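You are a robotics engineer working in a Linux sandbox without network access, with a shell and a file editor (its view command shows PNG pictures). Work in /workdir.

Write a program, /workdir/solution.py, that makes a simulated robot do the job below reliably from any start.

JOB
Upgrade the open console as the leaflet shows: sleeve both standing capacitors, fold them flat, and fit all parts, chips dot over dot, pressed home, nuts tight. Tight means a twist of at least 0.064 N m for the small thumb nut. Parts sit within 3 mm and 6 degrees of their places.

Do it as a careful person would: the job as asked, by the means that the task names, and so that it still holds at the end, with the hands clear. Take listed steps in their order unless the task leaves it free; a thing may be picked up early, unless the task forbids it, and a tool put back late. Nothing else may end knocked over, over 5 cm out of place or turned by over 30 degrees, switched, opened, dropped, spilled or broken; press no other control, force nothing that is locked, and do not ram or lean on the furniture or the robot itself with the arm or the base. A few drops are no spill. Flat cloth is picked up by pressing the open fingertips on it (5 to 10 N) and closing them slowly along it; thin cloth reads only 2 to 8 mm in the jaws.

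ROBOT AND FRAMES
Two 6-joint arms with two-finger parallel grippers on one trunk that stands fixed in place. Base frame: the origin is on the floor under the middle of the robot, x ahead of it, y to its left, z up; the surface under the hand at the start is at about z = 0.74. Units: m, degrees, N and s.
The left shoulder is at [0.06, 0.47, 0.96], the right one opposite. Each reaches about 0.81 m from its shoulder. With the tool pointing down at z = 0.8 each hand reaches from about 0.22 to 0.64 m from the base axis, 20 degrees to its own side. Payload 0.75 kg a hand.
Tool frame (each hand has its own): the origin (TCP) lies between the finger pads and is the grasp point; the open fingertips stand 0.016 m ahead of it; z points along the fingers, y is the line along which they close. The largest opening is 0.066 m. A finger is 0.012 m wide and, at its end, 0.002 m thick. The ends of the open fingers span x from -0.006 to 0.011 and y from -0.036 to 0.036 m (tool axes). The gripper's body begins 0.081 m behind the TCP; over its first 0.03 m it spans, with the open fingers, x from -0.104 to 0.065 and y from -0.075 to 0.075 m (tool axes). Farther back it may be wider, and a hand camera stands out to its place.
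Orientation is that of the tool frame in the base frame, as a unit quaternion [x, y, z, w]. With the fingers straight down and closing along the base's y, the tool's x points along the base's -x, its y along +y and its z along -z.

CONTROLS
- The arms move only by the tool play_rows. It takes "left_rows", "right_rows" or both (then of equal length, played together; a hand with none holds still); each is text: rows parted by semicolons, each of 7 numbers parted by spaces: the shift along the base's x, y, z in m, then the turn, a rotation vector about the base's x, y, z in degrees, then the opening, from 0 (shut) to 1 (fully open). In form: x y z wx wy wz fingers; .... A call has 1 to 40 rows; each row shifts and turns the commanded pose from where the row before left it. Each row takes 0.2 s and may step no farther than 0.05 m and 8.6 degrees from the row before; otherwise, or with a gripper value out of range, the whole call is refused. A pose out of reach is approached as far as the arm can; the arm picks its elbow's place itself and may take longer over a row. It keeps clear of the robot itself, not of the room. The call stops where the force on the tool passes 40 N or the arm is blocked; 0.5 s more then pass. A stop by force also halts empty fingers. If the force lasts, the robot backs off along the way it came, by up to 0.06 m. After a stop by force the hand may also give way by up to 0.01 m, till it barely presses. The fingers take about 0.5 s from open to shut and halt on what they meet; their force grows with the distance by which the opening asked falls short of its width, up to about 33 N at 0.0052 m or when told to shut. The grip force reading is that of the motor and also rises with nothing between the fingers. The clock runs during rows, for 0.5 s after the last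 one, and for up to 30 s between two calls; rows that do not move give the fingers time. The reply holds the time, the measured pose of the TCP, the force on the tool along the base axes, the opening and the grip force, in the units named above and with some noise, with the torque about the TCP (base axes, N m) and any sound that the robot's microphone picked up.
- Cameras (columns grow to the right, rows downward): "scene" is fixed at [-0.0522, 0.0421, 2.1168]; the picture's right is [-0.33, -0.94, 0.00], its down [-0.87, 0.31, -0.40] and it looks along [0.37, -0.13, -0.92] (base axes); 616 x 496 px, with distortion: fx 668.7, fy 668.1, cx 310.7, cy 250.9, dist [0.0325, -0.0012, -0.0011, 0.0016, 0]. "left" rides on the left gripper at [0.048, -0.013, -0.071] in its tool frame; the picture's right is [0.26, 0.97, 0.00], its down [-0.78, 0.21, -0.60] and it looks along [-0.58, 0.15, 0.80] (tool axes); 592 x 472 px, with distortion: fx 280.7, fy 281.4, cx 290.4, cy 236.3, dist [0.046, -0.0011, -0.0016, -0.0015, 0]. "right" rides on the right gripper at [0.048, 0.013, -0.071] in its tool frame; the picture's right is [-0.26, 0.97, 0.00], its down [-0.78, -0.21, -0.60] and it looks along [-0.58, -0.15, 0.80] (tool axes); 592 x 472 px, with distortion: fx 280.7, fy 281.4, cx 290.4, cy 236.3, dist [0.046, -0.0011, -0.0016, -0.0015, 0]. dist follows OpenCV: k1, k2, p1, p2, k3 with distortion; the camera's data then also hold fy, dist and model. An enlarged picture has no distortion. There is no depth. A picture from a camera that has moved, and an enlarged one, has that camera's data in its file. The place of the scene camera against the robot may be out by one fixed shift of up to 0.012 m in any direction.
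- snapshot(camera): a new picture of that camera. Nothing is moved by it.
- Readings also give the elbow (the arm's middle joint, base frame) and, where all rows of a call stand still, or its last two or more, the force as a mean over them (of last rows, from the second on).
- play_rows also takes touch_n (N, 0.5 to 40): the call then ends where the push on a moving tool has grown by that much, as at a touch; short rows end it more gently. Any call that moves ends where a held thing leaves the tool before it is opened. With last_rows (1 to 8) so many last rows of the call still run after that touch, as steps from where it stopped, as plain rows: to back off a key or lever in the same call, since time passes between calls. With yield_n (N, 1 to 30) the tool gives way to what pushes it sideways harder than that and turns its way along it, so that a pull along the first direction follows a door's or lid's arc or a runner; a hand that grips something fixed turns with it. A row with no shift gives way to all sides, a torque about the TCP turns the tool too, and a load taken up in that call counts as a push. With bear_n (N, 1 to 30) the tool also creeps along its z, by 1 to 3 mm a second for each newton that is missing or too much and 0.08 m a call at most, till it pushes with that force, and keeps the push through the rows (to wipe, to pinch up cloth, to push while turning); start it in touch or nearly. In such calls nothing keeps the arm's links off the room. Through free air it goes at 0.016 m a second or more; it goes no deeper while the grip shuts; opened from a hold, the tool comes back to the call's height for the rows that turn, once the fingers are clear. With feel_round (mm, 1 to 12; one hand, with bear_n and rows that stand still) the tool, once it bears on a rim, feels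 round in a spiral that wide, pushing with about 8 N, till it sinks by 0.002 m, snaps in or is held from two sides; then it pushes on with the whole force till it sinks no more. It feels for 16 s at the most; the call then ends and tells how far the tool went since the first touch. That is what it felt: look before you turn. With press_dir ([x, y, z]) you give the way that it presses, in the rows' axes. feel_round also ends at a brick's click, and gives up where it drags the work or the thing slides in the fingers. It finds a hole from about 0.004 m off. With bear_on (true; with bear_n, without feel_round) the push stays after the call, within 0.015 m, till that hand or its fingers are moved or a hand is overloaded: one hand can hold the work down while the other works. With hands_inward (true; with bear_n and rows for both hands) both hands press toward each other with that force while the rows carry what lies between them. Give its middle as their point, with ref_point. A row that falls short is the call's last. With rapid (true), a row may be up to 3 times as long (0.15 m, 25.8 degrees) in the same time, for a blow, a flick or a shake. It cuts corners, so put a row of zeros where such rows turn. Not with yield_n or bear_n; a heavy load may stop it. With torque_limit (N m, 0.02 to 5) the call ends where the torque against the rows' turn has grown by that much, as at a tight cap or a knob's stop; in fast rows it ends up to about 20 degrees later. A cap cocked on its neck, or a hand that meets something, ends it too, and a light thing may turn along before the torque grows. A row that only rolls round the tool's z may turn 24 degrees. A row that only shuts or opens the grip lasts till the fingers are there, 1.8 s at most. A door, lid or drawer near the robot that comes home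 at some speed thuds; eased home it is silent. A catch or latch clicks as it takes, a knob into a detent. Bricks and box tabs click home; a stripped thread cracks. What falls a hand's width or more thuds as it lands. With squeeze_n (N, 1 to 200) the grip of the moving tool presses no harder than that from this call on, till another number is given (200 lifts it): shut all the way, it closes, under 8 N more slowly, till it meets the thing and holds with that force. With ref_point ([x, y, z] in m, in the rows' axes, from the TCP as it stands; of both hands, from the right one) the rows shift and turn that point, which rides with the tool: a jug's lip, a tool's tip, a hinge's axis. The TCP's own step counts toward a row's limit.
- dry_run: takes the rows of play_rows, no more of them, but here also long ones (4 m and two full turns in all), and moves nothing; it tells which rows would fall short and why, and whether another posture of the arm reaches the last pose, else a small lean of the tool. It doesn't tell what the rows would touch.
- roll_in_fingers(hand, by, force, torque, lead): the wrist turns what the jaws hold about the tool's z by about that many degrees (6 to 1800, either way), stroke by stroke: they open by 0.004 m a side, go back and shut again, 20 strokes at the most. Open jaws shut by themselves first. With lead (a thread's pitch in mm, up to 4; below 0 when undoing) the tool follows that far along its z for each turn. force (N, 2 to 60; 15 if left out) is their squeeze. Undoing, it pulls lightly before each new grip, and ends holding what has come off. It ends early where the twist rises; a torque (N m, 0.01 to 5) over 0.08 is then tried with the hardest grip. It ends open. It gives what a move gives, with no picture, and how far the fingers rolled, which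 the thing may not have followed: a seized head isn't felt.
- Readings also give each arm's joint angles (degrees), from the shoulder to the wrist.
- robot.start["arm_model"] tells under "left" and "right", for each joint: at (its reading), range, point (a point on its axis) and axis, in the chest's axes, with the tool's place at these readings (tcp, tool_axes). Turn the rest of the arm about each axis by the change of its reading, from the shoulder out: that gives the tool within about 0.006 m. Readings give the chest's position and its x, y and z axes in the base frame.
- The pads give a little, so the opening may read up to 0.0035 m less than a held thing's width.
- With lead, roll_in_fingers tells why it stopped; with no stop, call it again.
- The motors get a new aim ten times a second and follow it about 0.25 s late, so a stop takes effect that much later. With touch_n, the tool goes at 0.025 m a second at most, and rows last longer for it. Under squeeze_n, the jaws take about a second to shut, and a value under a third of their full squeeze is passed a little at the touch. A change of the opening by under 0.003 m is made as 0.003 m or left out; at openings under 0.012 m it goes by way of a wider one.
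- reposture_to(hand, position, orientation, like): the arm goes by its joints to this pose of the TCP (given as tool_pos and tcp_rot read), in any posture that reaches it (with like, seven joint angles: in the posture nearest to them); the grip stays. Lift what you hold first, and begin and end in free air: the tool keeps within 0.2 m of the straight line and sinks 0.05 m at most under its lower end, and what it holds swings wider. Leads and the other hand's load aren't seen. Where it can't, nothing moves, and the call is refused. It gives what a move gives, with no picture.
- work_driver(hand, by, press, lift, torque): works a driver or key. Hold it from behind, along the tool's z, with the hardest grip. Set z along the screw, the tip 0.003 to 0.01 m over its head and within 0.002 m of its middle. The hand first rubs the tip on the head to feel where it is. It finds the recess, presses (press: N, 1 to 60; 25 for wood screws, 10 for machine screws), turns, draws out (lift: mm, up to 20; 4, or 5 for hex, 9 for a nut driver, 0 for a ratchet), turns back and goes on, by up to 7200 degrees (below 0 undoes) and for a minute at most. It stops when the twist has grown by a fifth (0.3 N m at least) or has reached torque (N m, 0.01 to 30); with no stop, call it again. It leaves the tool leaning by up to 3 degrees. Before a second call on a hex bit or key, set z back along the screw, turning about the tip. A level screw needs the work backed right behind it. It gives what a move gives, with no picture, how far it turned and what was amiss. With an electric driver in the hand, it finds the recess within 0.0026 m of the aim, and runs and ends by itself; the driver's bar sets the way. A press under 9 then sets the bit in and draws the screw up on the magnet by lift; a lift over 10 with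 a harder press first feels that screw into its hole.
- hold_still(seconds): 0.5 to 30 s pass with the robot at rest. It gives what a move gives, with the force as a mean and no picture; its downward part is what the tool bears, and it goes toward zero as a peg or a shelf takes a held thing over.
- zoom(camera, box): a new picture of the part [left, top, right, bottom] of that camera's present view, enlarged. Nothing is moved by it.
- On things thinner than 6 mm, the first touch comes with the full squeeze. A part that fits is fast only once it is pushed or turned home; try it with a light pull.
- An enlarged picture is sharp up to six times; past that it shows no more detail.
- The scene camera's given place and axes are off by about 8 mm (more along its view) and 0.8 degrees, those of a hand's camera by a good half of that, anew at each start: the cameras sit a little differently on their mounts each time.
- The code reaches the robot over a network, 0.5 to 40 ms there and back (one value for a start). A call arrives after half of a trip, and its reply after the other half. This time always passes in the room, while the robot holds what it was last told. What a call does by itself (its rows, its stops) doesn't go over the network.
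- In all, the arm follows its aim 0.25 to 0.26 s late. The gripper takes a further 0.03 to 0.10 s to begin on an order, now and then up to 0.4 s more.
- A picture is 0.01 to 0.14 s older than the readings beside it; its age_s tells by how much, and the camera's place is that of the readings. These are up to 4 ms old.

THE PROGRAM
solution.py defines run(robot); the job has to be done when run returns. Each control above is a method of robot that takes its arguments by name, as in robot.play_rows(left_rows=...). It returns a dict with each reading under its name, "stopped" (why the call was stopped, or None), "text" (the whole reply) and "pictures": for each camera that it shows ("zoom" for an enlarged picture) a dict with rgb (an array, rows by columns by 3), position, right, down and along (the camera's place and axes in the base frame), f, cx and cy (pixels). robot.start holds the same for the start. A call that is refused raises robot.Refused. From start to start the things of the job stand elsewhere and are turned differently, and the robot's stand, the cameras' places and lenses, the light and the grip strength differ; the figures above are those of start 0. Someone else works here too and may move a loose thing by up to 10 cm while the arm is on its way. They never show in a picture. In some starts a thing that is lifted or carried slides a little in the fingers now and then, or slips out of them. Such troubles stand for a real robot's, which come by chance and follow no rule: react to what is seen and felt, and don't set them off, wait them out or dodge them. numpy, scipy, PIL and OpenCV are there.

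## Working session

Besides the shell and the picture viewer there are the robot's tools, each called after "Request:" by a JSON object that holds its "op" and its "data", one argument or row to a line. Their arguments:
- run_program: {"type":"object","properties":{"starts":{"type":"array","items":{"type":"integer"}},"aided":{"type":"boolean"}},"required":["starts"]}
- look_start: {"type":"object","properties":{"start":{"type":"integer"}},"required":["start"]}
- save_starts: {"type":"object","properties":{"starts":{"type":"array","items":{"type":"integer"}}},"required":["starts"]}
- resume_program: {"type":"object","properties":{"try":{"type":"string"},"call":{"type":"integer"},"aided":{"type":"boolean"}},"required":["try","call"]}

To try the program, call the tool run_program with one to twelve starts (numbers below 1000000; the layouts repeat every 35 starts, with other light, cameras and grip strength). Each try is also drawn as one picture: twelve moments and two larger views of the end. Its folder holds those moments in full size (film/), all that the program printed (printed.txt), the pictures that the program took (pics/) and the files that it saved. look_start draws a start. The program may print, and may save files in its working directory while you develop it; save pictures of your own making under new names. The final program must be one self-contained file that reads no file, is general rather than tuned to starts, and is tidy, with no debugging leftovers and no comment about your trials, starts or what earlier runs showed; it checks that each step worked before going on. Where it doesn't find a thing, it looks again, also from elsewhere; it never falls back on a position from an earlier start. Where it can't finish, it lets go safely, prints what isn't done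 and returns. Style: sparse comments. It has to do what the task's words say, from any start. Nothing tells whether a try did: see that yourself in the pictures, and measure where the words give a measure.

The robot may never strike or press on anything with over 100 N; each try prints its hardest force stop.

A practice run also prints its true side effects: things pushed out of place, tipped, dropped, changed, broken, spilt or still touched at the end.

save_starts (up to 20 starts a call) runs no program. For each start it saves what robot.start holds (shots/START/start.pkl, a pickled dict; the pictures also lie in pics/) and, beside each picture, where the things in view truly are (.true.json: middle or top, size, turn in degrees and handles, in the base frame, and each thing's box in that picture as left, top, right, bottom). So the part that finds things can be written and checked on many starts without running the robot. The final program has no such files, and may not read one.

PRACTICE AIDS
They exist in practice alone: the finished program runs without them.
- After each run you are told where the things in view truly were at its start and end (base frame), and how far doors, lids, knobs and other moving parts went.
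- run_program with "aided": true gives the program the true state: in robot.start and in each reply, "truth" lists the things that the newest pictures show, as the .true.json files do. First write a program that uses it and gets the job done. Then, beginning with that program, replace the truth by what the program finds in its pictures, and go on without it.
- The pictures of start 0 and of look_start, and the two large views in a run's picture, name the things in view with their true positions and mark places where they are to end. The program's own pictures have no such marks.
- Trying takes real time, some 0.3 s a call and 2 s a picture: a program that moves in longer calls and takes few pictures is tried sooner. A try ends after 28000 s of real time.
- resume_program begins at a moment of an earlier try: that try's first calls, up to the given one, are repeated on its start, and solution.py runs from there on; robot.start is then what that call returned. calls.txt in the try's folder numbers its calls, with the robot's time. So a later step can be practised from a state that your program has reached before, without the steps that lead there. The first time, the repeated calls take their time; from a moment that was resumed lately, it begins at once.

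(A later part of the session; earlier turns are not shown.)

```bash
cd /workdir; for s in 111 105; do echo "=== $s"; grep -v -E '\] (cal|find|mount) ' runs/008_start$s/log.txt | cut -c1-170 | head -190; done
```

```text
=== 111
[32 52s] calibrated right [ 0.12  0.25 -0.31 -2.81 -0.53  0.22] [-21.78   6.31  -0.02  -0.     0.     0.01] [462.53 -94.19 745.     0.     0.    -1.57]
[54 100s] calibrated left [ 0.11 -0.04  0.43 -4.37 -0.54  0.61] [ 1.39  9.35 -0.67  0.   -0.    0.03] [462.53 -94.19 745.     0.     0.    -1.57]
[55 107s] square 939.83 [ 477.56 -101.93  745.      0.      0.     -1.57]
[55 107s] true console [ 475. -100.  745.]
[55 107s] plan spacer right final 0.84 0.16 0.52 0.16 tip [-0.03  0.    5.95] z [ 0.13  0.   -0.99] y [0. 1. 0.]
[58 114s] refit spacer 0.88 79.6 [-3.13 -1.46  0.22  0.08 -0.21  0.  ]
[61 116s] refit spacer 0.88 79.95 [ 0.09  0.06  0.01  0.01 -0.04 -0.  ]
[64 119s] at grasp [ 0.04 -0.08  0.13]
[66 122s] gripped 10.1 11.0 15.9
[67 124s] lifted 10.1
[70 128s] held 0.65 44.15 [ 0.15 -0.   -1.37  0.26 -0.51 -0.08]
[72 129s] held 0.76 41.15 [-0.16 -0.11 -0.5   0.03  0.55 -0.  ]
[72 129s] console 0.82 582.39 [-0.01  0.15  0.08 -0.   -0.14  0.03]
[72 129s] err [ 0.04 -1.8  30.62 -0.22 -0.92  0.29]
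[73 131s] went 27 [-0.79  1.5  27.71  0.31  0.07 -0.14]
[75 132s] held 0.76 42.15 [-0.16 -0.13 -0.49  0.04  0.41 -0.01]
[75 132s] console 0.82 563.95 [ 0.12 -0.21  0.21 -0.02 -0.13 -0.  ]
[75 132s] err [-0.79  1.45 27.19  0.28  0.19 -0.15]
[76 133s] went 22 [ 0.25  0.48 22.71  0.26  0.21 -0.31]
[78 134s] held 0.73 41.15 [-0.16 -0.12 -0.51 -0.02  0.4   0.01]
[78 134s] console 0.82 542.72 [ 0.16 -0.07  0.21 -0.05 -0.16 -0.03]
[78 134s] err [ 0.25  0.2  22.34  0.22  0.21 -0.28]
[79 136s] went 20.5 [ 0.24 -0.49 20.25  0.15  0.11 -0.12]
[81 138s] step 19.0 [ 0.21 -1.05 17.71 -0.13 -0.04 -0.11] F [-7.32 -5.87 -0.54] 10.1 []
[82 140s] step 18.0 [-0.78  0.13 17.66  0.2   0.2  -0.04] F [1.65 1.86 0.21] 10.1 []
[83 141s] step 17.0 [-1.03  0.45 17.17  0.32  0.3  -0.06] F [4.71 4.2  0.55] 10.1 []
[84 142s] step 16.0 [-0.04 -0.35 15.58  0.08  0.05 -0.04] F [-0.23  0.21 -0.27] 10.1 []
[85 144s] step 15.0 [-0.35 -0.32 12.65 -0.09 -0.06 -0.06] F [-8.25 -6.85 -0.43] 10.1 []
[86 145s] step 14.0 [-0.36 -0.32 12.28 -0.07 -0.05 -0.07] F [3.33 3.05 0.36] 10.1 []
[87 146s] step 12.0 [-0.42 -0.27 11.46 -0.04 -0.03 -0.07] F [4.14 4.   1.08] 10.1 []
[88 148s] step 10.0 [-0.18 -0.18  9.77 -0.02 -0.08 -0.08] F [1.55 1.54 0.75] 10.1 []
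[89 149s] step 8.0 [-0.24 -0.26  8.54 -0.01 -0.16 -0.04] F [3.99 3.69 0.95] 10.1 []
[90 150s] step 6.0 [-0.54 -0.14  6.07 -0.03 -0.07 -0.09] F [1.74 1.49 0.97] 10.1 []
[91 152s] step 4.0 [-0.22 -0.33  2.98 -0.11 -0.19 -0.08] F [-3.38 -2.82  0.98] 10.1 []
[92 153s] step 2.0 [-1.01  0.34  2.45  0.12  0.01 -0.11] F [6.24 5.79 0.99] 10.1 []
[93 154s] step -0.0 [-0.65  0.27  0.11  0.13 -0.05 -0.06] F [5.5  4.96 0.87] 10.1 []
[94 156s] step -2.0 [-0.88  0.29 -1.21  0.17 -0.01 -0.06] F [5.82 5.27 3.1 ] 10.1 []
[95 157s] step -4.0 [-1.06  0.37 -1.22  0.21  0.03  0.03] F [4.38 3.86 5.65] 10.1 []
[96 158s] step -6.0 [-1.29  0.59 -1.3   0.27  0.09 -0.02] F [1.81 1.76 7.24] 10.1 []
[98 159s] held 0.64 41.15 [-0.16 -0.11 -0.38 -0.02  0.88  0.01]
[98 159s] console 0.8 367.22 [-0.01  0.05  0.1  -0.08 -0.16  0.01]
[98 159s] pressed [-1.24  0.53 -1.32  0.28 -0.37 -0.04]
[99 161s] relaxed [-1.3   0.35 -1.2   0.27 -0.44 -0.12]
[104 165s] console 0.74 391.42 [ 0.1  -0.07 -0.06 -0.17 -0.17 -0.02]
[104 165s] RESULT spacer 0.83 [-0.07  0.13  0.88] [0.1  0.35 0.  ]
[104 165s] plan spacer right final 0.8 0.12 0.52 0.16 tip [-0.03  0.    5.95] z [ 0.13  0.   -0.99] y [0. 1. 0.]
[107 171s] refit spacer 0.88 79.6 [-0.57 -3.05 -0.04  0.05 -0.18  0.  ]
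[110 174s] refit spacer 0.88 79.95 [ 0.12  0.02 -0.05  0.04 -0.06  0.  ]
[113 178s] at grasp [-0.99  0.55 -0.61]
[115 180s] gripped 10.1 11.0 18.5
[116 182s] lifted 10.1
[119 187s] held 0.76 43.15 [-0.12  0.07 -1.07 -0.01  0.32  0.  ]
[121 188s] held 0.84 40.15 [-0.31 -0.07 -0.39  0.01  0.93  0.  ]
[121 188s] console 0.77 478.21 [-0.17 -0.04  0.1  -0.06 -0.08 -0.02]
[121 188s] err [-0.77 -3.64 29.68  0.76 -0.69  0.35]
[122 190s] went 27 [ 1.87 -0.6  26.69  0.14  0.24 -0.12]
[124 191s] held 0.83 40.15 [-0.32 -0.07 -0.38 -0.03  0.88  0.01]
[124 191s] console 0.76 466.4 [ 0.19 -0.04 -0.15  0.   -0.2   0.02]
[124 191s] err [ 1.55 -0.25 26.91  0.06  0.41 -0.16]
[125 192s] went 22 [-1.37  2.59 22.41  0.16  0.36 -0.23]
[127 194s] held 0.83 40.15 [-0.34 -0.08 -0.35 -0.02  0.83  0.01]
[127 194s] console 0.74 401.65 [-0.19  0.21 -0.   -0.02 -0.15 -0.03]
[127 194s] err [-1.46  2.62 22.42  0.21  0.38 -0.19]
[128 195s] went 20.5 [-0.55  0.3  19.5  -0.01  0.11 -0.07]
[130 198s] step 19.0 [-0.04 -0.5  18.28  0.19 -0.14  0.19] F [ 3.02  2.08 -1.98] 10.1 []
[131 199s] step 18.0 [-0.93 -0.86 17.85  0.13  0.11  0.04] F [-4.18 -1.95  0.83] 10.1 []
[132 200s] step 17.0 [-0.88 -1.12 17.5   0.08  0.11  0.09] F [-8.77 -4.97  2.19] 10.1 []
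[133 202s] step 16.0 [-0.59 -0.96 17.15  0.1   0.08  0.09] F [-8.82 -5.15  3.48] 10.1 []
[134 203s] step 15.0 [-0.48 -0.68 16.66  0.1   0.01  0.11] F [-14.26  -8.44   3.66] 10.1 []
[135 204s] step 14.0 [-0.22 -1.09 14.71 -0.11  0.01  0.05] F [-13.35  -8.64   2.36] 10.1 []
[136 206s] step 12.0 [-0.16 -0.93 12.54 -0.13 -0.05  0.06] F [-11.75  -7.44   2.42] 10.1 []
[137 207s] step 10.0 [-0.49 -0.43 10.76 -0.01 -0.01  0.11] F [-9.78 -5.52  2.13] 10.1 []
[138 208s] step 8.0 [-0.38 -0.7   8.55 -0.11 -0.08  0.18] F [-11.36  -6.71   2.23] 10.1 []
[139 210s] step 6.0 [-0.57 -0.57  7.38 -0.04 -0.01  0.14] F [-11.15  -6.64   2.63] 10.1 []
[140 211s] step 4.0 [-0.79 -0.48  5.32 -0.05  0.06  0.16] F [-10.25  -6.34   2.26] 10.1 []
[141 212s] step 2.0 [-0.52 -0.12  3.58 -0.02  0.1   0.1 ] F [-7.12 -4.43  3.38] 10.1 []
[142 214s] step -0.0 [-0.87 -0.09  1.71  0.    0.06  0.19] F [-8.02 -4.63  2.92] 10.1 []
[143 215s] step -2.0 [-0.65  0.07  0.25  0.18  0.12  0.17] F [-5.06 -2.74  3.05] 10.1 []
[144 216s] step -4.0 [-0.63 -0.09 -0.88  0.09  0.15  0.18] F [-11.58  -7.12   6.18] 10.1 []
[145 218s] step -6.0 [-0.75  0.01 -0.87  0.11  0.19  0.17] F [-9.84 -6.25  8.89] 10.1 []
[147 219s] held 0.68 39.8 [-0.37 -0.03 -0.28  0.06  0.95 -0.02]
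[147 219s] console 0.74 241.46 [ 0.03  0.05 -0.2  -0.09 -0.18  0.07]
[147 219s] pressed [-0.85 -0.12 -0.76  0.35  0.23  0.11]
[148 220s] relaxed [-0.61 -1.14 -0.72  0.13  0.03 -0.03]
[153 224s] console 0.79 399.16 [ 0.11  0.12 -0.08 -0.08 -0.11 -0.01]
[153 224s] RESULT spacer 0.79 [ 0.03 -0.22  0.66] [-0.34  0.3  -0.  ]
[153 224s] plan upgrade card right final 0.33 0.06 0.18 0.1 tip [0.  0.  6.5] z [ 0.  0. -1.] y [-0. -1. -0.]
[156 230s] refit upgrade card 0.82 673.82 [2.03 2.59 0.43 0.02 0.09 0.16]
[159 232s] refit upgrade card 0.83 657.8 [-0.02  0.06 -0.07 -0.07 -0.03 -0.05]
[162 236s] at grasp [-0.3   0.33 -0.2 ]
[164 239s] gripped 39.2 40.0 12.8
[165 240s] lifted 39.2
[168 244s] held 0.82 636.8 [-0.01 -0.02 -0.89  0.12 -0.25 -0.18]
[170 246s] held 0.82 637.3 [ 0.02 -0.01 -0.95  0.16 -0.21 -0.17]
[170 246s] console 0.76 376.65 [ 0.   -0.11 -0.02 -0.04 -0.08 -0.06]
[170 246s] err [-0.6  -2.13 20.88 -0.18  0.34  0.21]
[171 248s] went 17 [-0.    0.44 16.29 -0.1   0.03  0.03]
[173 249s] held 0.82 638.3 [ 0.09  0.04 -1.04  0.04 -0.09 -0.13]
[173 249s] console 0.76 385.95 [ 0.25 -0.17  0.2  -0.07 -0.12  0.04]
[173 249s] err [-0.19  0.77 16.29 -0.17 -0.03 -0.06]
[174 251s] went 12 [ 0.48  0.88 13.91 -0.02 -0.05 -0.03]
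[176 252s] held 0.82 637.3 [ 0.03 -0.01 -0.95  0.11 -0.2  -0.19]
[176 252s] console 0.75 382.52 [ 0.01  0.17  0.21 -0.03 -0.09  0.01]
[176 252s] err [ 0.62  0.45 13.42 -0.04 -0.02  0.02]
[177 254s] went 10.5 [-0.36  0.39 10.68  0.03 -0.03  0.1 ]
[179 256s] step 9.0 [-0.46 -0.88  7.48 -0.17 -0.18  0.04] F [1.95 1.69 0.03] 39.2 []
[180 257s] step 8.0 [-0.31 -1.19  7.12 -0.19 -0.25 -0.09] F [4.4  3.13 1.07] 39.2 []
[181 259s] step 7.0 [-0.25 -0.66  6.82 -0.05 -0.21 -0.03] F [0.88 0.6  2.23] 39.2 []
[182 260s] step 6.0 [-0.07 -0.65  5.28 -0.07 -0.22  0.06] F [4.39 3.09 1.8 ] 39.2 []
[183 261s] step 5.0 [ 0.05 -0.61  3.84 -0.02 -0.19  0.06] F [4.92 3.66 1.19] 39.2 []
[184 263s] step 4.0 [ 0.16 -0.55  3.28  0.02 -0.17  0.06] F [4.71 3.53 1.25] 39.2 []
[185 264s] step 2.0 [ 0.14 -0.44  1.88 -0.01 -0.2   0.06] F [1.89 0.91 1.55] 39.2 []
[186 265s] step -0.0 [-0.02 -0.04  1.04  0.09 -0.14  0.06] F [2.58 1.73 4.32] 39.2 []
[187 267s] step -2.0 [-0.05  0.08  1.01  0.12 -0.12  0.06] F [-0.34 -0.55  6.53] 39.2 []
[188 268s] step -4.0 [-0.35  0.27  0.94  0.17 -0.06  0.07] F [-1.37 -1.55  8.08] 39.2 []
[189 269s] step -6.0 [-0.57  0.53  0.94  0.25 -0.02  0.08] F [-4.02 -3.64  9.62] 39.2 []
[190 271s] step -8.0 [-0.78  0.48  0.75  0.22 -0.03  0.08] F [-4.66 -3.9  11.8 ] 39.2 []
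[191 272s] step -10.0 [-0.79  0.58  0.47  0.25 -0.01  0.08] F [ 0.01 -0.42 14.87] 39.2 []
[192 273s] step -12.0 [-1.01  0.77 -0.16  0.33  0.08  0.14] F [-2.39 -2.47 15.39] 39.2 []
[193 275s] step -14.0 [-1.57  0.77 -1.55  0.45  0.28  0.13] F [ 0.18  0.48 15.96] 39.2 []
[194 276s] step -16.0 [-1.86  0.85 -2.88  0.44  0.37  0.11] F [-1.75 -1.08 16.12] 39.2 []
[196 277s] held 0.79 627.12 [ 1.12  0.   -4.58 -0.11 -0.14 -0.15]
[196 277s] console 0.72 277.45 [-0.32  0.4  -0.09  0.03 -0.17 -0.02]
[196 277s] pressed [-0.52  0.47  0.73  0.22  0.42  0.1 ]
[197 279s] relaxed [-0.01 -0.56  0.75  0.29  0.37  0.1 ]
[202 283s] console 0.7 271.41 [-0.37  0.17  0.01 -0.15 -0.25  0.05]
[202 283s] RESULT upgrade card 0.81 [ 0.27 -0.31  1.32] [ 0.07  0.3  -0.02]
[202 283s] plan thumb nut right final 0.84 0.08 0.66 0.1 tip [0.  0.  7.5] z [ 0.  0. -1.] y [0. 1. 0.]
[205 288s] refit thumb nut 0.49 80.3 [-1.12 -2.93 -0.04  0.83 -0.28 -0.  ]
[208 291s] refit thumb nut 0.35 80.3 [-0.55  0.02  0.46 -0.59  0.37  0.02]
[211 295s] at grasp [ 0.29 -0.15 -0.13]
[213 298s] gripped 13.7 13.0 12.4
[214 299s] lifted 13.7
[217 306s] held 0.48 66.6 [-0.11  0.01 -0.97  0.4   2.64 -0.  ]
[219 307s] held 0.85 59.6 [-0.22 -0.04 -0.5   0.04  2.7   0.  ]
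[219 307s] console 0.73 515.14 [-0.51  0.57  0.78  0.41 -0.39  0.04]
[219 307s] err [ 0.55 -3.6  16.63 -1.69  2.66  0.1 ]
[220 309s] went 14 [-0.75  0.18 13.11  0.01  0.07  0.05]
[222 310s] held 0.86 59.25 [-0.22 -0.05 -0.48  0.03  2.76  0.  ]
[222 310s] console 0.71 547.14 [-0.08 -0.28  0.11  0.16 -0.01  0.06]
[222 310s] err [-1.18  0.35 13.7   0.28 -0.21 -0.  ]
[223 312s] went 9 [-0.28 -0.88  7.27  0.05 -0.09  0.03]
[225 313s] held 0.84 56.25 [-0.35 -0.09 -0.5   0.17  1.72  0.  ]
[225 313s] console 0.71 520.18 [-0.02  0.17  0.16  0.14 -0.02 -0.04]
[225 313s] err [ 0.22 -1.18  6.9   0.19 -1.16  0.06]
[226 314s] went 7.5 [ 0.87 -0.01  7.46 -0.04  0.01 -0.17]
[228 317s] step 6.0 [ 0.78 -0.36  4.49  0.11  0.13 -0.25] F [ -9.4  -10.1    6.64] 13.7 []
[229 318s] step 5.0 [ 0.77 -0.38  4.19  0.14  0.14 -0.24] F [-5.67 -6.08 10.03] 13.7 []
[230 320s] step 4.0 [ 0.68 -0.38  4.2   0.15  0.16 -0.23] F [-15.35 -15.13   8.7 ] 13.7 []
[231 321s] step 3.0 [ 0.69 -0.39  4.11  0.15  0.16 -0.23] F [-16.47 -16.15   8.79] 13.7 []
[232 322s] step 2.0 [ 0.67 -0.28  4.13  0.25  0.18 -0.21] F [-12.2  -11.92  10.97] 13.7 []
[233 324s] step 1.0 [ 0.59 -0.29  4.11  0.26  0.2  -0.21] F [-17.52 -16.83  10.79] 13.7 []
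[234 325s] step -0.0 [ 0.37 -0.03  3.89  0.26  0.25 -0.22] F [-17.87 -17.08  11.98] 13.7 []
[235 326s] step -2.0 [ 0.46 -0.11  3.93  0.19  0.16 -0.28] F [-31.98 -30.76  10.27] 13.7 []
[236 327s] step -4.0 [ 0.22 -0.08  3.48  0.26 -0.   -0.21] F [-29.68 -28.33  12.09] 13.7 []
[237 329s] step -6.0 [ 0.19 -0.16  2.51  0.26 -0.01 -0.13] F [-28.29 -26.7   11.97] 13.7 []
[239 330s] held 0.69 60.25 [-1.29 -0.17 -0.96 -0.4   2.43  0.01]
[239 330s] console 0.71 401.0 [ 0.45  0.05  0.83  0.52 -0.63  0.14]
[239 330s] pressed [ 0.89  0.36  2.25  0.16  1.5  -0.33]
[240 331s] relaxed [ 1.27 -0.86  4.83 -0.22  1.1  -0.32]
[241 371s] roll [ -3.24   0.82  -5.27   1.57   2.58 -34.14] the grip shut on nothing ['t: 371.4', 'fingers rolled: 30.0', 'strokes: 2', 'stopped: the grip shut on nothing
[246 376s] console 0.65 451.2 [ 1.   -0.48  0.98  0.77  0.1   0.34]
[246 376s] RESULT thumb nut 0.16 [-6.53 -0.8   2.72] [ 0.15 -0.33  0.  ]
[246 376s] plan thumb nut right final 0.81 0.07 0.66 0.08 tip [0.  0.  7.5] z [ 0.  0. -1.] y [0. 1. 0.]
[249 382s] refit thumb nut 0.51 80.3 [ 2.46 -0.67 -0.    0.83  0.46  0.  ]
[252 385s] refit thumb nut 0.39 80.3 [-0.47  0.11  0.46 -0.24  0.56  0.07]
[255 388s] at grasp [ 0.81 -1.24  4.81]
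[257 391s] gripped 0.0 13.0 5.9
[258 392s] lifted 0.0
[261 397s] held 0.07 26.85 [-0.97  0.1  -0.07 -0.11 -1.95  0.02]
[263 398s] held 0.1 24.5 [-0.74  0.02 -0.14 -0.02 -1.14  0.  ]
[263 398s] console 0.79 445.48 [ 0.67 -0.91  0.21  0.08  0.19  0.53]
[263 398s] err [-0.72  5.09 18.04  0.31  0.04 -0.49]
[264 400s] went 14 [-0.18  1.99 13.1   0.05  0.3  -0.16]
[266 401s] held 0.1 25.15 [-0.65  0.01 -0.14 -0.02 -1.05  0.  ]
[266 401s] console 0.8 414.11 [-0.04 -0.08  0.37  0.07  0.24 -0.08]
[266 401s] err [-0.05  2.03 13.23  0.09  0.27 -0.08]
[267 402s] went 9 [ 0.43  1.28 11.18  0.17  0.27 -0.05]
[269 404s] held 0.14 21.75 [-1.05  0.02 -0.21 -0.03 -1.61  0.  ]
[269 404s] console 0.79 392.69 [-0.1   0.1   0.5   0.14  0.22  0.08]
[269 404s] err [ 0.7   0.91 10.74  0.1   0.24 -0.08]
[270 405s] went 7.5 [-0.33 -0.6   8.18  0.17  0.35 -0.08]
[272 408s] step 6.0 [ 1.07 -1.32  3.09 -0.08 -0.17  0.01] F [-10.99  -6.96  -1.62] 0.0 []
[273 409s] step 5.0 [ 0.28 -0.64  3.    0.12  0.01 -0.  ] F [-7.92 -5.33 -0.98] 0.0 []
[274 410s] step 4.0 [-0.18  0.27  2.71  0.32  0.15 -0.01] F [-3.32 -1.7  -0.81] 0.0 []
[275 412s] step 3.0 [-0.28  0.27  1.76  0.34  0.26 -0.06] F [ 0.57  0.67 -0.54] 0.0 []
[276 413s] step 2.0 [ 0.87 -1.83 -0.18 -0.16 -0.11  0.2 ] F [-10.08  -6.47  -2.06] 0.0 []
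[277 414s] step 1.0 [ 0.91 -2.08 -1.   -0.16 -0.2   0.26] F [-7.96 -5.02 -1.07] 0.0 []
[278 416s] step -0.0 [ 1.09 -2.06 -2.4  -0.27 -0.22  0.22] F [-6.04 -3.97 -0.78] 0.0 []
[279 417s] step -2.0 [ 0.79 -1.92 -4.34 -0.2  -0.17  0.23] F [-6.16 -3.82 -0.74] 0.0 []
=== 105
[32 58s] calibrated right [-0.05 -0.23  0.59  1.1  -0.43 -0.62] [ 6.34 -0.88  1.19 -0.    0.   -0.01] [436.38 -72.43 745.     0.     0.     1.55]
[60 106s] calibrated left [-0.03  0.01  0.04  1.39 -0.32 -1.35] [-2.68 -1.45  0.75 -0.    0.   -0.01] [436.38 -72.43 745.     0.     0.     1.55]
[61 116s] square 940.02 [433.42 -69.72 745.     0.     0.     1.55]
[61 116s] true console [434. -70. 745.]
[61 116s] plan spacer right final 0.84 0.16 0.52 0.16 tip [0.03 0.   5.95] z [-0.13  0.   -0.99] y [0. 1. 0.]
[64 124s] refit spacer 0.84 79.25 [ 0.64  0.88  0.22  0.2  -0.17  0.  ]
[67 126s] refit spacer 0.85 79.25 [-0.17  0.01 -0.17  0.02  0.02  0.  ]
[70 129s] at grasp [ 1.22 -0.7   0.91]
[72 132s] gripped 10.4 11.0 13.6
[73 133s] lifted 10.4
[76 137s] held 0.77 47.5 [-0.48  0.05 -0.24 -0.2   0.13 -0.09]
[78 139s] held 0.82 45.5 [-0.45 -0.01 -0.16 -0.02  0.5   0.  ]
[78 139s] console 0.83 491.6 [-0.17  0.27  0.26  0.5   0.18 -0.03]
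[78 139s] err [-0.13  1.77 32.5  -0.49  0.13 -0.06]
[79 140s] went 27 [-0.8   1.27 26.45  0.16  0.13  0.03]
[81 142s] held 0.81 43.5 [-0.42  0.   -0.15 -0.06  0.73 -0.02]
[81 142s] console 0.83 484.0 [-0.01  0.05  0.28  0.48  0.2   0.06]
[81 142s] err [-0.59  0.92 26.2   0.18  0.33 -0.  ]
[82 143s] went 22 [ 1.43 -1.01 22.12 -0.29 -0.23  0.06]
[84 144s] held 0.79 44.5 [-0.42 -0.01 -0.17 -0.07  0.77 -0.02]
[84 144s] console 0.82 487.0 [-0.03 -0.19  0.13  0.45  0.21 -0.02]
[84 144s] err [ 1.15 -0.75 21.92 -0.22 -0.15  0.07]
[85 146s] went 20.5 [-0.4  -0.21 20.62 -0.02  0.03  0.05]
[87 148s] step 19.0 [-0.21  0.27 18.8   0.07  0.01  0.02] F [-2.56 -2.77  0.84] 10.4 []
[88 150s] step 18.0 [-0.89  0.3  16.73  0.21  0.14 -0.02] F [-5.18 -5.44  0.57] 10.4 []
[89 151s] step 17.0 [-0.74  0.02 16.28  0.17  0.06 -0.03] F [-3.18 -3.84  0.82] 10.4 []
[90 152s] step 16.0 [-0.74 -0.16 15.83  0.14  0.03  0.03] F [-4.81 -4.99  0.92] 10.4 []
[91 154s] step 15.0 [-0.59 -0.04 15.08  0.13 -0.02  0.04] F [-4.16 -4.48  0.91] 10.4 []
[92 155s] step 14.0 [-0.76 -0.14 14.54  0.15  0.03  0.04] F [-4.61 -5.    0.72] 10.4 []
[93 157s] step 12.0 [-0.76  0.09 11.61  0.3   0.05  0.01] F [-9.03 -9.42  0.68] 10.4 []
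[94 158s] step 10.0 [-0.51  0.08  9.59  0.27  0.04  0.08] F [-6.76 -7.22  0.43] 10.4 []
[95 159s] step 8.0 [-0.42 -0.    8.23  0.26  0.05  0.09] F [-7.09 -7.48  0.14] 10.4 []
[96 161s] step 6.0 [-0.49 -0.1   4.48  0.39  0.08  0.06] F [-11.26 -11.3    0.3 ] 10.4 []
[97 162s] step 4.0 [-0.9  -0.2   2.25  0.5   0.09  0.01] F [-9.2  -9.59  0.63] 10.4 []
[98 163s] step 2.0 [-0.37 -0.65  1.81  0.36 -0.04  0.03] F [-4.06 -3.2   1.52] 10.4 []
[99 165s] step -0.0 [ 0.02 -0.56  0.63  0.31  0.01  0.09] F [-2.83 -2.16  1.64] 10.4 []
[100 166s] step -2.0 [ 0.21 -0.56  0.27  0.27 -0.04  0.05] F [-3.69 -3.98  5.04] 10.4 []
[101 167s] step -4.0 [ 0.37 -0.67  0.16  0.24 -0.11 -0.06] F [-5.45 -5.21  7.34] 10.4 []
[102 169s] step -6.0 [ 0.52 -0.66 -1.44  0.1  -0.23 -0.07] F [-3.09 -1.9   7.96] 10.4 []
[104 170s] held 0.64 42.15 [-0.66 -0.11 -0.64  0.13  1.87  0.1 ]
[104 170s] console 0.8 399.01 [ 0.11 -0.22  0.13  0.36  0.22 -0.05]
[104 170s] pressed [ 0.51 -0.6  -1.13 -0.34  0.82 -0.08]
[105 171s] relaxed [ 0.5  -0.43  0.07 -0.16  0.88  0.14]
[110 176s] console 0.82 476.46 [-0.07 -0.15  0.04  0.28  0.17  0.02]
[110 176s] RESULT spacer 0.83 [-0.06 -0.15  0.86] [ 0.04 -0.36 -0.  ]
[110 176s] plan spacer right final 1.06 0.33 0.49 0.24 tip [0.46 0.   7.43] z [-0.26  0.   -0.97] y [0. 1. 0.]
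[113 182s] refit spacer 0.87 78.55 [ 1.04  1.35  0.21  0.28 -0.22  0.  ]
[116 184s] refit spacer 0.85 78.9 [ 0.01 -0.13 -0.29  0.1   0.06  0.01]
[119 188s] at grasp [-1.54  0.35 -1.54]
[121 191s] gripped 10.4 11.0 17.3
[122 192s] lifted 10.4
[125 202s] held 0.86 53.15 [-0.73 -0.01 -0.46  0.39  0.23  0.22]
[127 203s] held 0.91 47.8 [-0.7  -0.02 -0.29  0.02  0.38 -0.01]
[127 203s] console 0.79 382.88 [ 0.3  -0.5   0.22  0.02 -0.11 -0.1 ]
[127 203s] err [-0.6  -0.42 33.95 -0.45 -0.96  0.1 ]
[128 205s] went 27 [-3.35  1.52 22.9  -0.    0.44  0.11]
[130 206s] held 0.88 47.8 [-0.69 -0.03 -0.28  0.03  0.47 -0.01]
[130 206s] console 0.78 375.65 [-0.16 -0.16  0.22 -0.11 -0.02  0.09]
[130 206s] err [-3.02  1.36 23.13  0.1   0.22  0.06]
[131 208s] went 22 [ 0.49 -0.43 22.34 -0.15 -0.19  0.  ]
[133 209s] held 0.92 48.15 [-0.67 -0.03 -0.29  0.04  0.46 -0.  ]
[133 209s] console 0.79 372.52 [-0.17  0.18  0.06  0.01 -0.06 -0.02]
[133 209s] err [ 0.92 -0.53 22.4  -0.28 -0.18  0.01]
[134 210s] went 20.5 [ 0.98  0.02 20.36 -0.22 -0.04  0.06]
[136 213s] step 19.0 [ 0.37  0.03 18.99 -0.21  0.04  0.17] F [-1.21 -0.97  0.24] 10.4 []
[137 214s] step 18.0 [ 0.25 -0.45 18.61 -0.18 -0.08  0.12] F [1.59 1.87 1.07] 10.4 []
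[138 216s] step 17.0 [-0.21 -0.2  16.77 -0.07  0.06  0.15] F [-3.99 -4.2   0.18] 10.4 []
[139 217s] step 16.0 [-0.11 -0.31 16.5  -0.09  0.02  0.1 ] F [0.85 0.7  0.52] 10.4 []
[140 218s] step 15.0 [ 0.06 -0.52 15.82 -0.08 -0.01  0.08] F [-0.04  0.01  0.64] 10.4 []
[141 220s] step 14.0 [ 0.31 -0.59 15.42 -0.15 -0.09  0.06] F [1.79 1.76 1.1 ] 10.4 []
[142 221s] step 12.0 [ 0.08 -0.55 12.74 -0.17  0.03  0.06] F [0.59 0.33 0.95] 10.4 []
[143 222s] step 10.0 [ 0.14 -0.68 10.4  -0.07 -0.07 -0.09] F [1.45 1.77 1.07] 10.4 []
[144 224s] step 8.0 [-0.27  0.11  5.82  0.06  0.18 -0.06] F [-3.08 -3.64  0.44] 10.4 []
[145 225s] step 6.0 [-0.13  0.24  4.92  0.1   0.18 -0.06] F [-2.22 -2.27  0.46] 10.4 []
[146 226s] step 4.0 [-0.16  0.4   1.79  0.18  0.18 -0.06] F [-7.3  -7.93  0.72] 10.4 []
[147 228s] step 2.0 [ 0.41 -0.28  0.6   0.01  0.03 -0.06] F [-0.63 -0.73  0.94] 10.4 []
[148 229s] step -0.0 [ 0.49 -0.32  0.63  0.03 -0.01 -0.08] F [-2.26 -2.52  3.11] 10.4 []
[149 230s] step -2.0 [ 0.94 -0.52  0.37 -0.01 -0.03  0.12] F [-10.16 -10.82   4.06] 10.4 []
[150 232s] step -4.0 [ 1.06 -0.6   0.19 -0.02 -0.09  0.09] F [2.19 1.14 7.05] 10.4 []
[151 233s] step -6.0 [ 0.99 -0.58 -0.12 -0.02 -0.12  0.12] F [ 0.26 -0.69  8.1 ] 10.4 []
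[153 234s] held 0.82 47.8 [-0.95 -0.07 -0.43 -0.09  0.26 -0.12]
[153 234s] console 0.77 284.93 [ 0.24 -0.15  0.12  0.11  0.04  0.08]
[153 234s] pressed [ 0.47 -0.49 -0.17 -0.29 -0.05  0.11]
[154 236s] relaxed [ 1.06 -0.57  3.48 -0.27  0.21  0.4 ]
[159 240s] console 0.78 363.01 [ 0.06 -0.18  0.24  0.17 -0.04 -0.05]
[159 240s] RESULT spacer 0.89 [ 0.28 -0.2   1.59] [-0.12  0.29 -0.  ]
[159 240s] plan upgrade card right final 0.39 0.09 0.18 0.13 tip [0.39 0.   6.55] z [ 0.13  0.   -0.99] y [0. 1. 0.]
[162 246s] refit upgrade card 0.79 651.42 [-0.42 -0.95  0.22  0.13  0.22  0.08]
[165 248s] refit upgrade card 0.75 666.82 [ 0.06  0.09  0.1   0.06 -0.05  0.11]
[168 252s] at grasp [-1.56 -0.64 -1.55]
[170 255s] gripped 39.2 40.0 12.6
[171 256s] lifted 39.2
[174 264s] held 0.82 653.82 [-0.02 -0.14 -0.27  0.4  -0.18 -0.17]
[176 266s] held 0.83 652.82 [-0.02 -0.11 -0.31  0.4  -0.17 -0.16]
[176 266s] console 0.82 358.3 [-0.14  0.27  0.41  0.37  0.19  0.06]
[176 266s] err [ 1.04  1.12 20.35 -0.97 -0.4   0.23]
[177 268s] went 17 [-0.87 -0.82 15.4  -0.23  0.05 -0.09]
[179 269s] held 0.82 652.82 [ 0.01 -0.1  -0.33  0.34 -0.14 -0.16]
[179 269s] console 0.82 352.85 [ 0.29 -0.04  0.47  0.37  0.17  0.02]
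[179 269s] err [-1.07 -0.98 15.45 -0.19  0.08 -0.11]
[180 271s] went 12 [-0.38 -1.82 12.98 -0.37 -0.18 -0.19]
[182 272s] held 0.82 652.82 [-0.01 -0.13 -0.3   0.43 -0.22 -0.17]
[182 272s] console 0.83 353.35 [-0.1  -0.04  0.5   0.43  0.15  0.  ]
[182 272s] err [-0.31 -1.53 12.64 -0.46 -0.2  -0.19]
[183 273s] went 10.5 [-0.27  0.13  9.53 -0.07  0.03 -0.09]
[185 276s] step 9.0 [ 0.28  0.51  9.4  -0.07 -0.01  0.05] F [ 9.24 10.44  1.12] 39.2 []
[186 277s] step 8.0 [ 0.3   0.67  8.8  -0.05  0.06  0.08] F [5.97 6.64 1.65] 39.2 []
[187 279s] step 7.0 [ 1.19  0.3   7.87 -0.26 -0.07  0.16] F [ 9.88 11.1   1.75] 39.2 []
[188 280s] step 6.0 [ 1.16  0.41  7.6  -0.25 -0.06  0.16] F [ 9.53 10.43  2.48] 39.2 []
[189 281s] step 5.0 [ 0.37  0.7   5.5  -0.25 -0.04  0.06] F [15.18 15.87  1.89] 39.2 []
[190 283s] step 4.0 [ 0.34  0.52  4.1  -0.3  -0.08  0.03] F [15.43 16.55  1.65] 39.2 []
[191 284s] step 2.0 [ 0.3   0.55  3.67 -0.3  -0.08  0.03] F [11.28 11.67  2.1 ] 39.2 []
[192 285s] step -0.0 [ 0.22  0.37  2.46 -0.43 -0.14  0.1 ] F [13.14 14.16  1.77] 39.2 []
[193 287s] step -2.0 [ 0.25  0.23  1.51 -0.47 -0.18  0.05] F [9.24 8.98 4.4 ] 39.2 []
[194 288s] step -4.0 [ 0.37  0.18  1.09 -0.22 -0.25 -0.07] F [4.4  4.29 5.2 ] 39.2 []
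[195 289s] step -6.0 [ 0.45  0.01  1.04 -0.08 -0.12 -0.05] F [-2.27 -3.41  8.53] 39.2 []
[196 291s] step -8.0 [ 0.45 -0.17  1.06 -0.11 -0.13 -0.05] F [ 4.63  3.45 10.36] 39.2 []
[197 292s] step -10.0 [ 0.69 -0.41  1.04 -0.17 -0.19 -0.06] F [ 3.73  2.42 12.17] 39.2 []
[198 293s] step -12.0 [ 1.51 -0.45  0.14 -0.22 -0.27 -0.05] F [ 8.51  8.22 12.86] 39.2 []
[199 295s] step -14.0 [ 1.95 -0.55 -1.37 -0.31 -0.51 -0.18] F [10.83 11.19 13.25] 39.2 []
[200 296s] step -16.0 [ 2.59 -0.5  -3.16 -0.22 -0.67 -0.25] F [ 1.08  1.01 13.43] 39.2 []
[202 297s] held 0.79 647.82 [ 1.28 -0.12 -4.74  0.16  0.3  -0.34]
[202 297s] console 0.81 245.28 [ 0.26 -0.14  0.46  0.6   0.18 -0.03]
[202 297s] pressed [ 0.43 -0.25  0.89 -0.15 -0.19 -0.02]
[203 300s] relaxed [ 0.94  0.36  1.4  -0.01 -0.43 -0.16]
[208 304s] console 0.82 336.53 [ 0.09 -0.19  0.66  0.39  0.17 -0.06]
[208 304s] RESULT upgrade card 0.79 [-0.02  0.19  1.42] [ 0.2  -0.09  0.19]
[208 304s] plan thumb nut right final 0.83 0.09 0.66 0.08 tip [0.  0.  7.5] z [ 0.  0. -1.] y [0. 1. 0.]
[211 312s] refit thumb nut 0.53 80.3 [-0.72 -0.72 -0.07 -0.67  0.55 -0.  ]
[214 315s] refit thumb nut 0.38 79.95 [ 0.34 -0.28 -0.42 -0.19 -0.12  0.02]
[217 318s] at grasp [-0.07 -0.22 -0.39]
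[219 321s] gripped 12.9 13.0 16.4
[220 322s] lifted 12.9
[223 330s] held 0.27 59.25 [ 0.12 -0.29 -0.58 -0.29 -1.2  -0.02]
[225 331s] held 0.44 47.2 [ 0.45 -0.15 -0.24 -0.05  2.03 -0.01]
[225 331s] console 0.75 488.2 [ 0.43 -0.03  0.4   0.44  0.07 -0.05]
[225 331s] err [-1.89  1.27 16.08 -0.09  2.39  0.2 ]
[226 333s] went 14 [ 1.96 -0.15 12.84  0.08  0.1   0.24]
[228 334s] held 0.56 47.55 [ 0.16 -0.29 -0.29 -0.2   0.15 -0.02]
[228 334s] console 0.76 494.93 [-0.24  0.09  0.06  0.4   0.18  0.03]
[228 334s] err [ 2.54 -0.38 13.29  0.27 -1.87  0.23]
[229 336s] went 9 [ 0.16  0.65  9.88 -0.01  0.01 -0.3 ]
[231 337s] held 0.47 47.2 [ 0.43 -0.21 -0.43 -0.14  1.82 -0.02]
[231 337s] console 0.74 482.12 [ 0.36 -0.17  0.27  0.44  0.11 -0.03]
[231 337s] err [-0.34  0.76  9.75 -0.09  1.78 -0.27]
[232 338s] went 7.5 [-0.87 -0.16  8.09  0.15  0.24 -0.18]
[234 341s] step 6.0 [ 0.45  0.46  6.69  0.25 -0.02  0.03] F [-13.39 -14.47   5.28] 12.9 []
[235 342s] step 5.0 [ 0.43  0.56  6.42  0.26 -0.01  0.03] F [-12.63 -13.23   6.24] 12.9 []
[236 344s] step 4.0 [0.22 1.12 5.05 0.19 0.08 0.09] F [-8.3  -9.22  6.37] 12.9 []
[237 345s] step 3.0 [0.32 0.56 4.43 0.07 0.   0.08] F [-10.99 -11.76   6.22] 12.9 []
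[238 346s] step 2.0 [0.16 0.64 2.67 0.22 0.   0.03] F [-10.99 -12.49   8.34] 12.9 []
[239 348s] step 1.0 [ 0.31  0.53  2.55  0.18 -0.07  0.01] F [-6.12 -7.49 11.55] 12.9 []
[240 349s] step -0.0 [ 0.31  0.53  2.55  0.18 -0.07  0.01] F [-6.66 -8.06 12.03] 12.9 []
[241 350s] step -2.0 [ 0.29  0.45  2.    0.11 -0.13  0.01] F [-6.61 -7.23 14.1 ] 12.9 []
[242 352s] step -4.0 [ 0.63  0.51  1.36  0.06 -0.27 -0.01] F [-8.32 -8.02 14.91] 12.9 []
[243 353s] step -6.0 [ 0.71  0.43  1.29  0.04 -0.28 -0.01] F [-11.26 -12.11  15.34] 12.9 []
[245 354s] held 0.67 49.9 [-0.03 -0.37 -0.9  -0.35  2.22 -0.03]
[245 354s] console 0.75 373.93 [-0.11  0.67  0.79  0.76 -0.38 -0.1 ]
[245 354s] pressed [ 1.51 -0.23  1.32 -0.09  0.58  0.09]
[246 356s] relaxed [ 1.32  0.17  1.64 -0.02  0.56  0.13]
[247 374s] roll [  5.58  -3.06  -0.38  -5.45   0.82 139.79] the grip shut on nothing ['t: 374.2', 'fingers rolled: 200.0', 'strokes: 2', 'stopped: the grip shut on nothin
[248 376s] TROUBLE out of reach
[250 378s] plan thumb nut right final 1.08 0.19 0.47 0.43 tip [-0.19  0.    7.69] z [-0.26  0.   -0.97] y [-0. -1. -0.]
[253 385s] refit thumb nut 0.04 80.3 [11.57  4.32 -0.22  0.03  0.03  0.01]
[253 385s] TROUBLE the thumb nut is not where it was
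```

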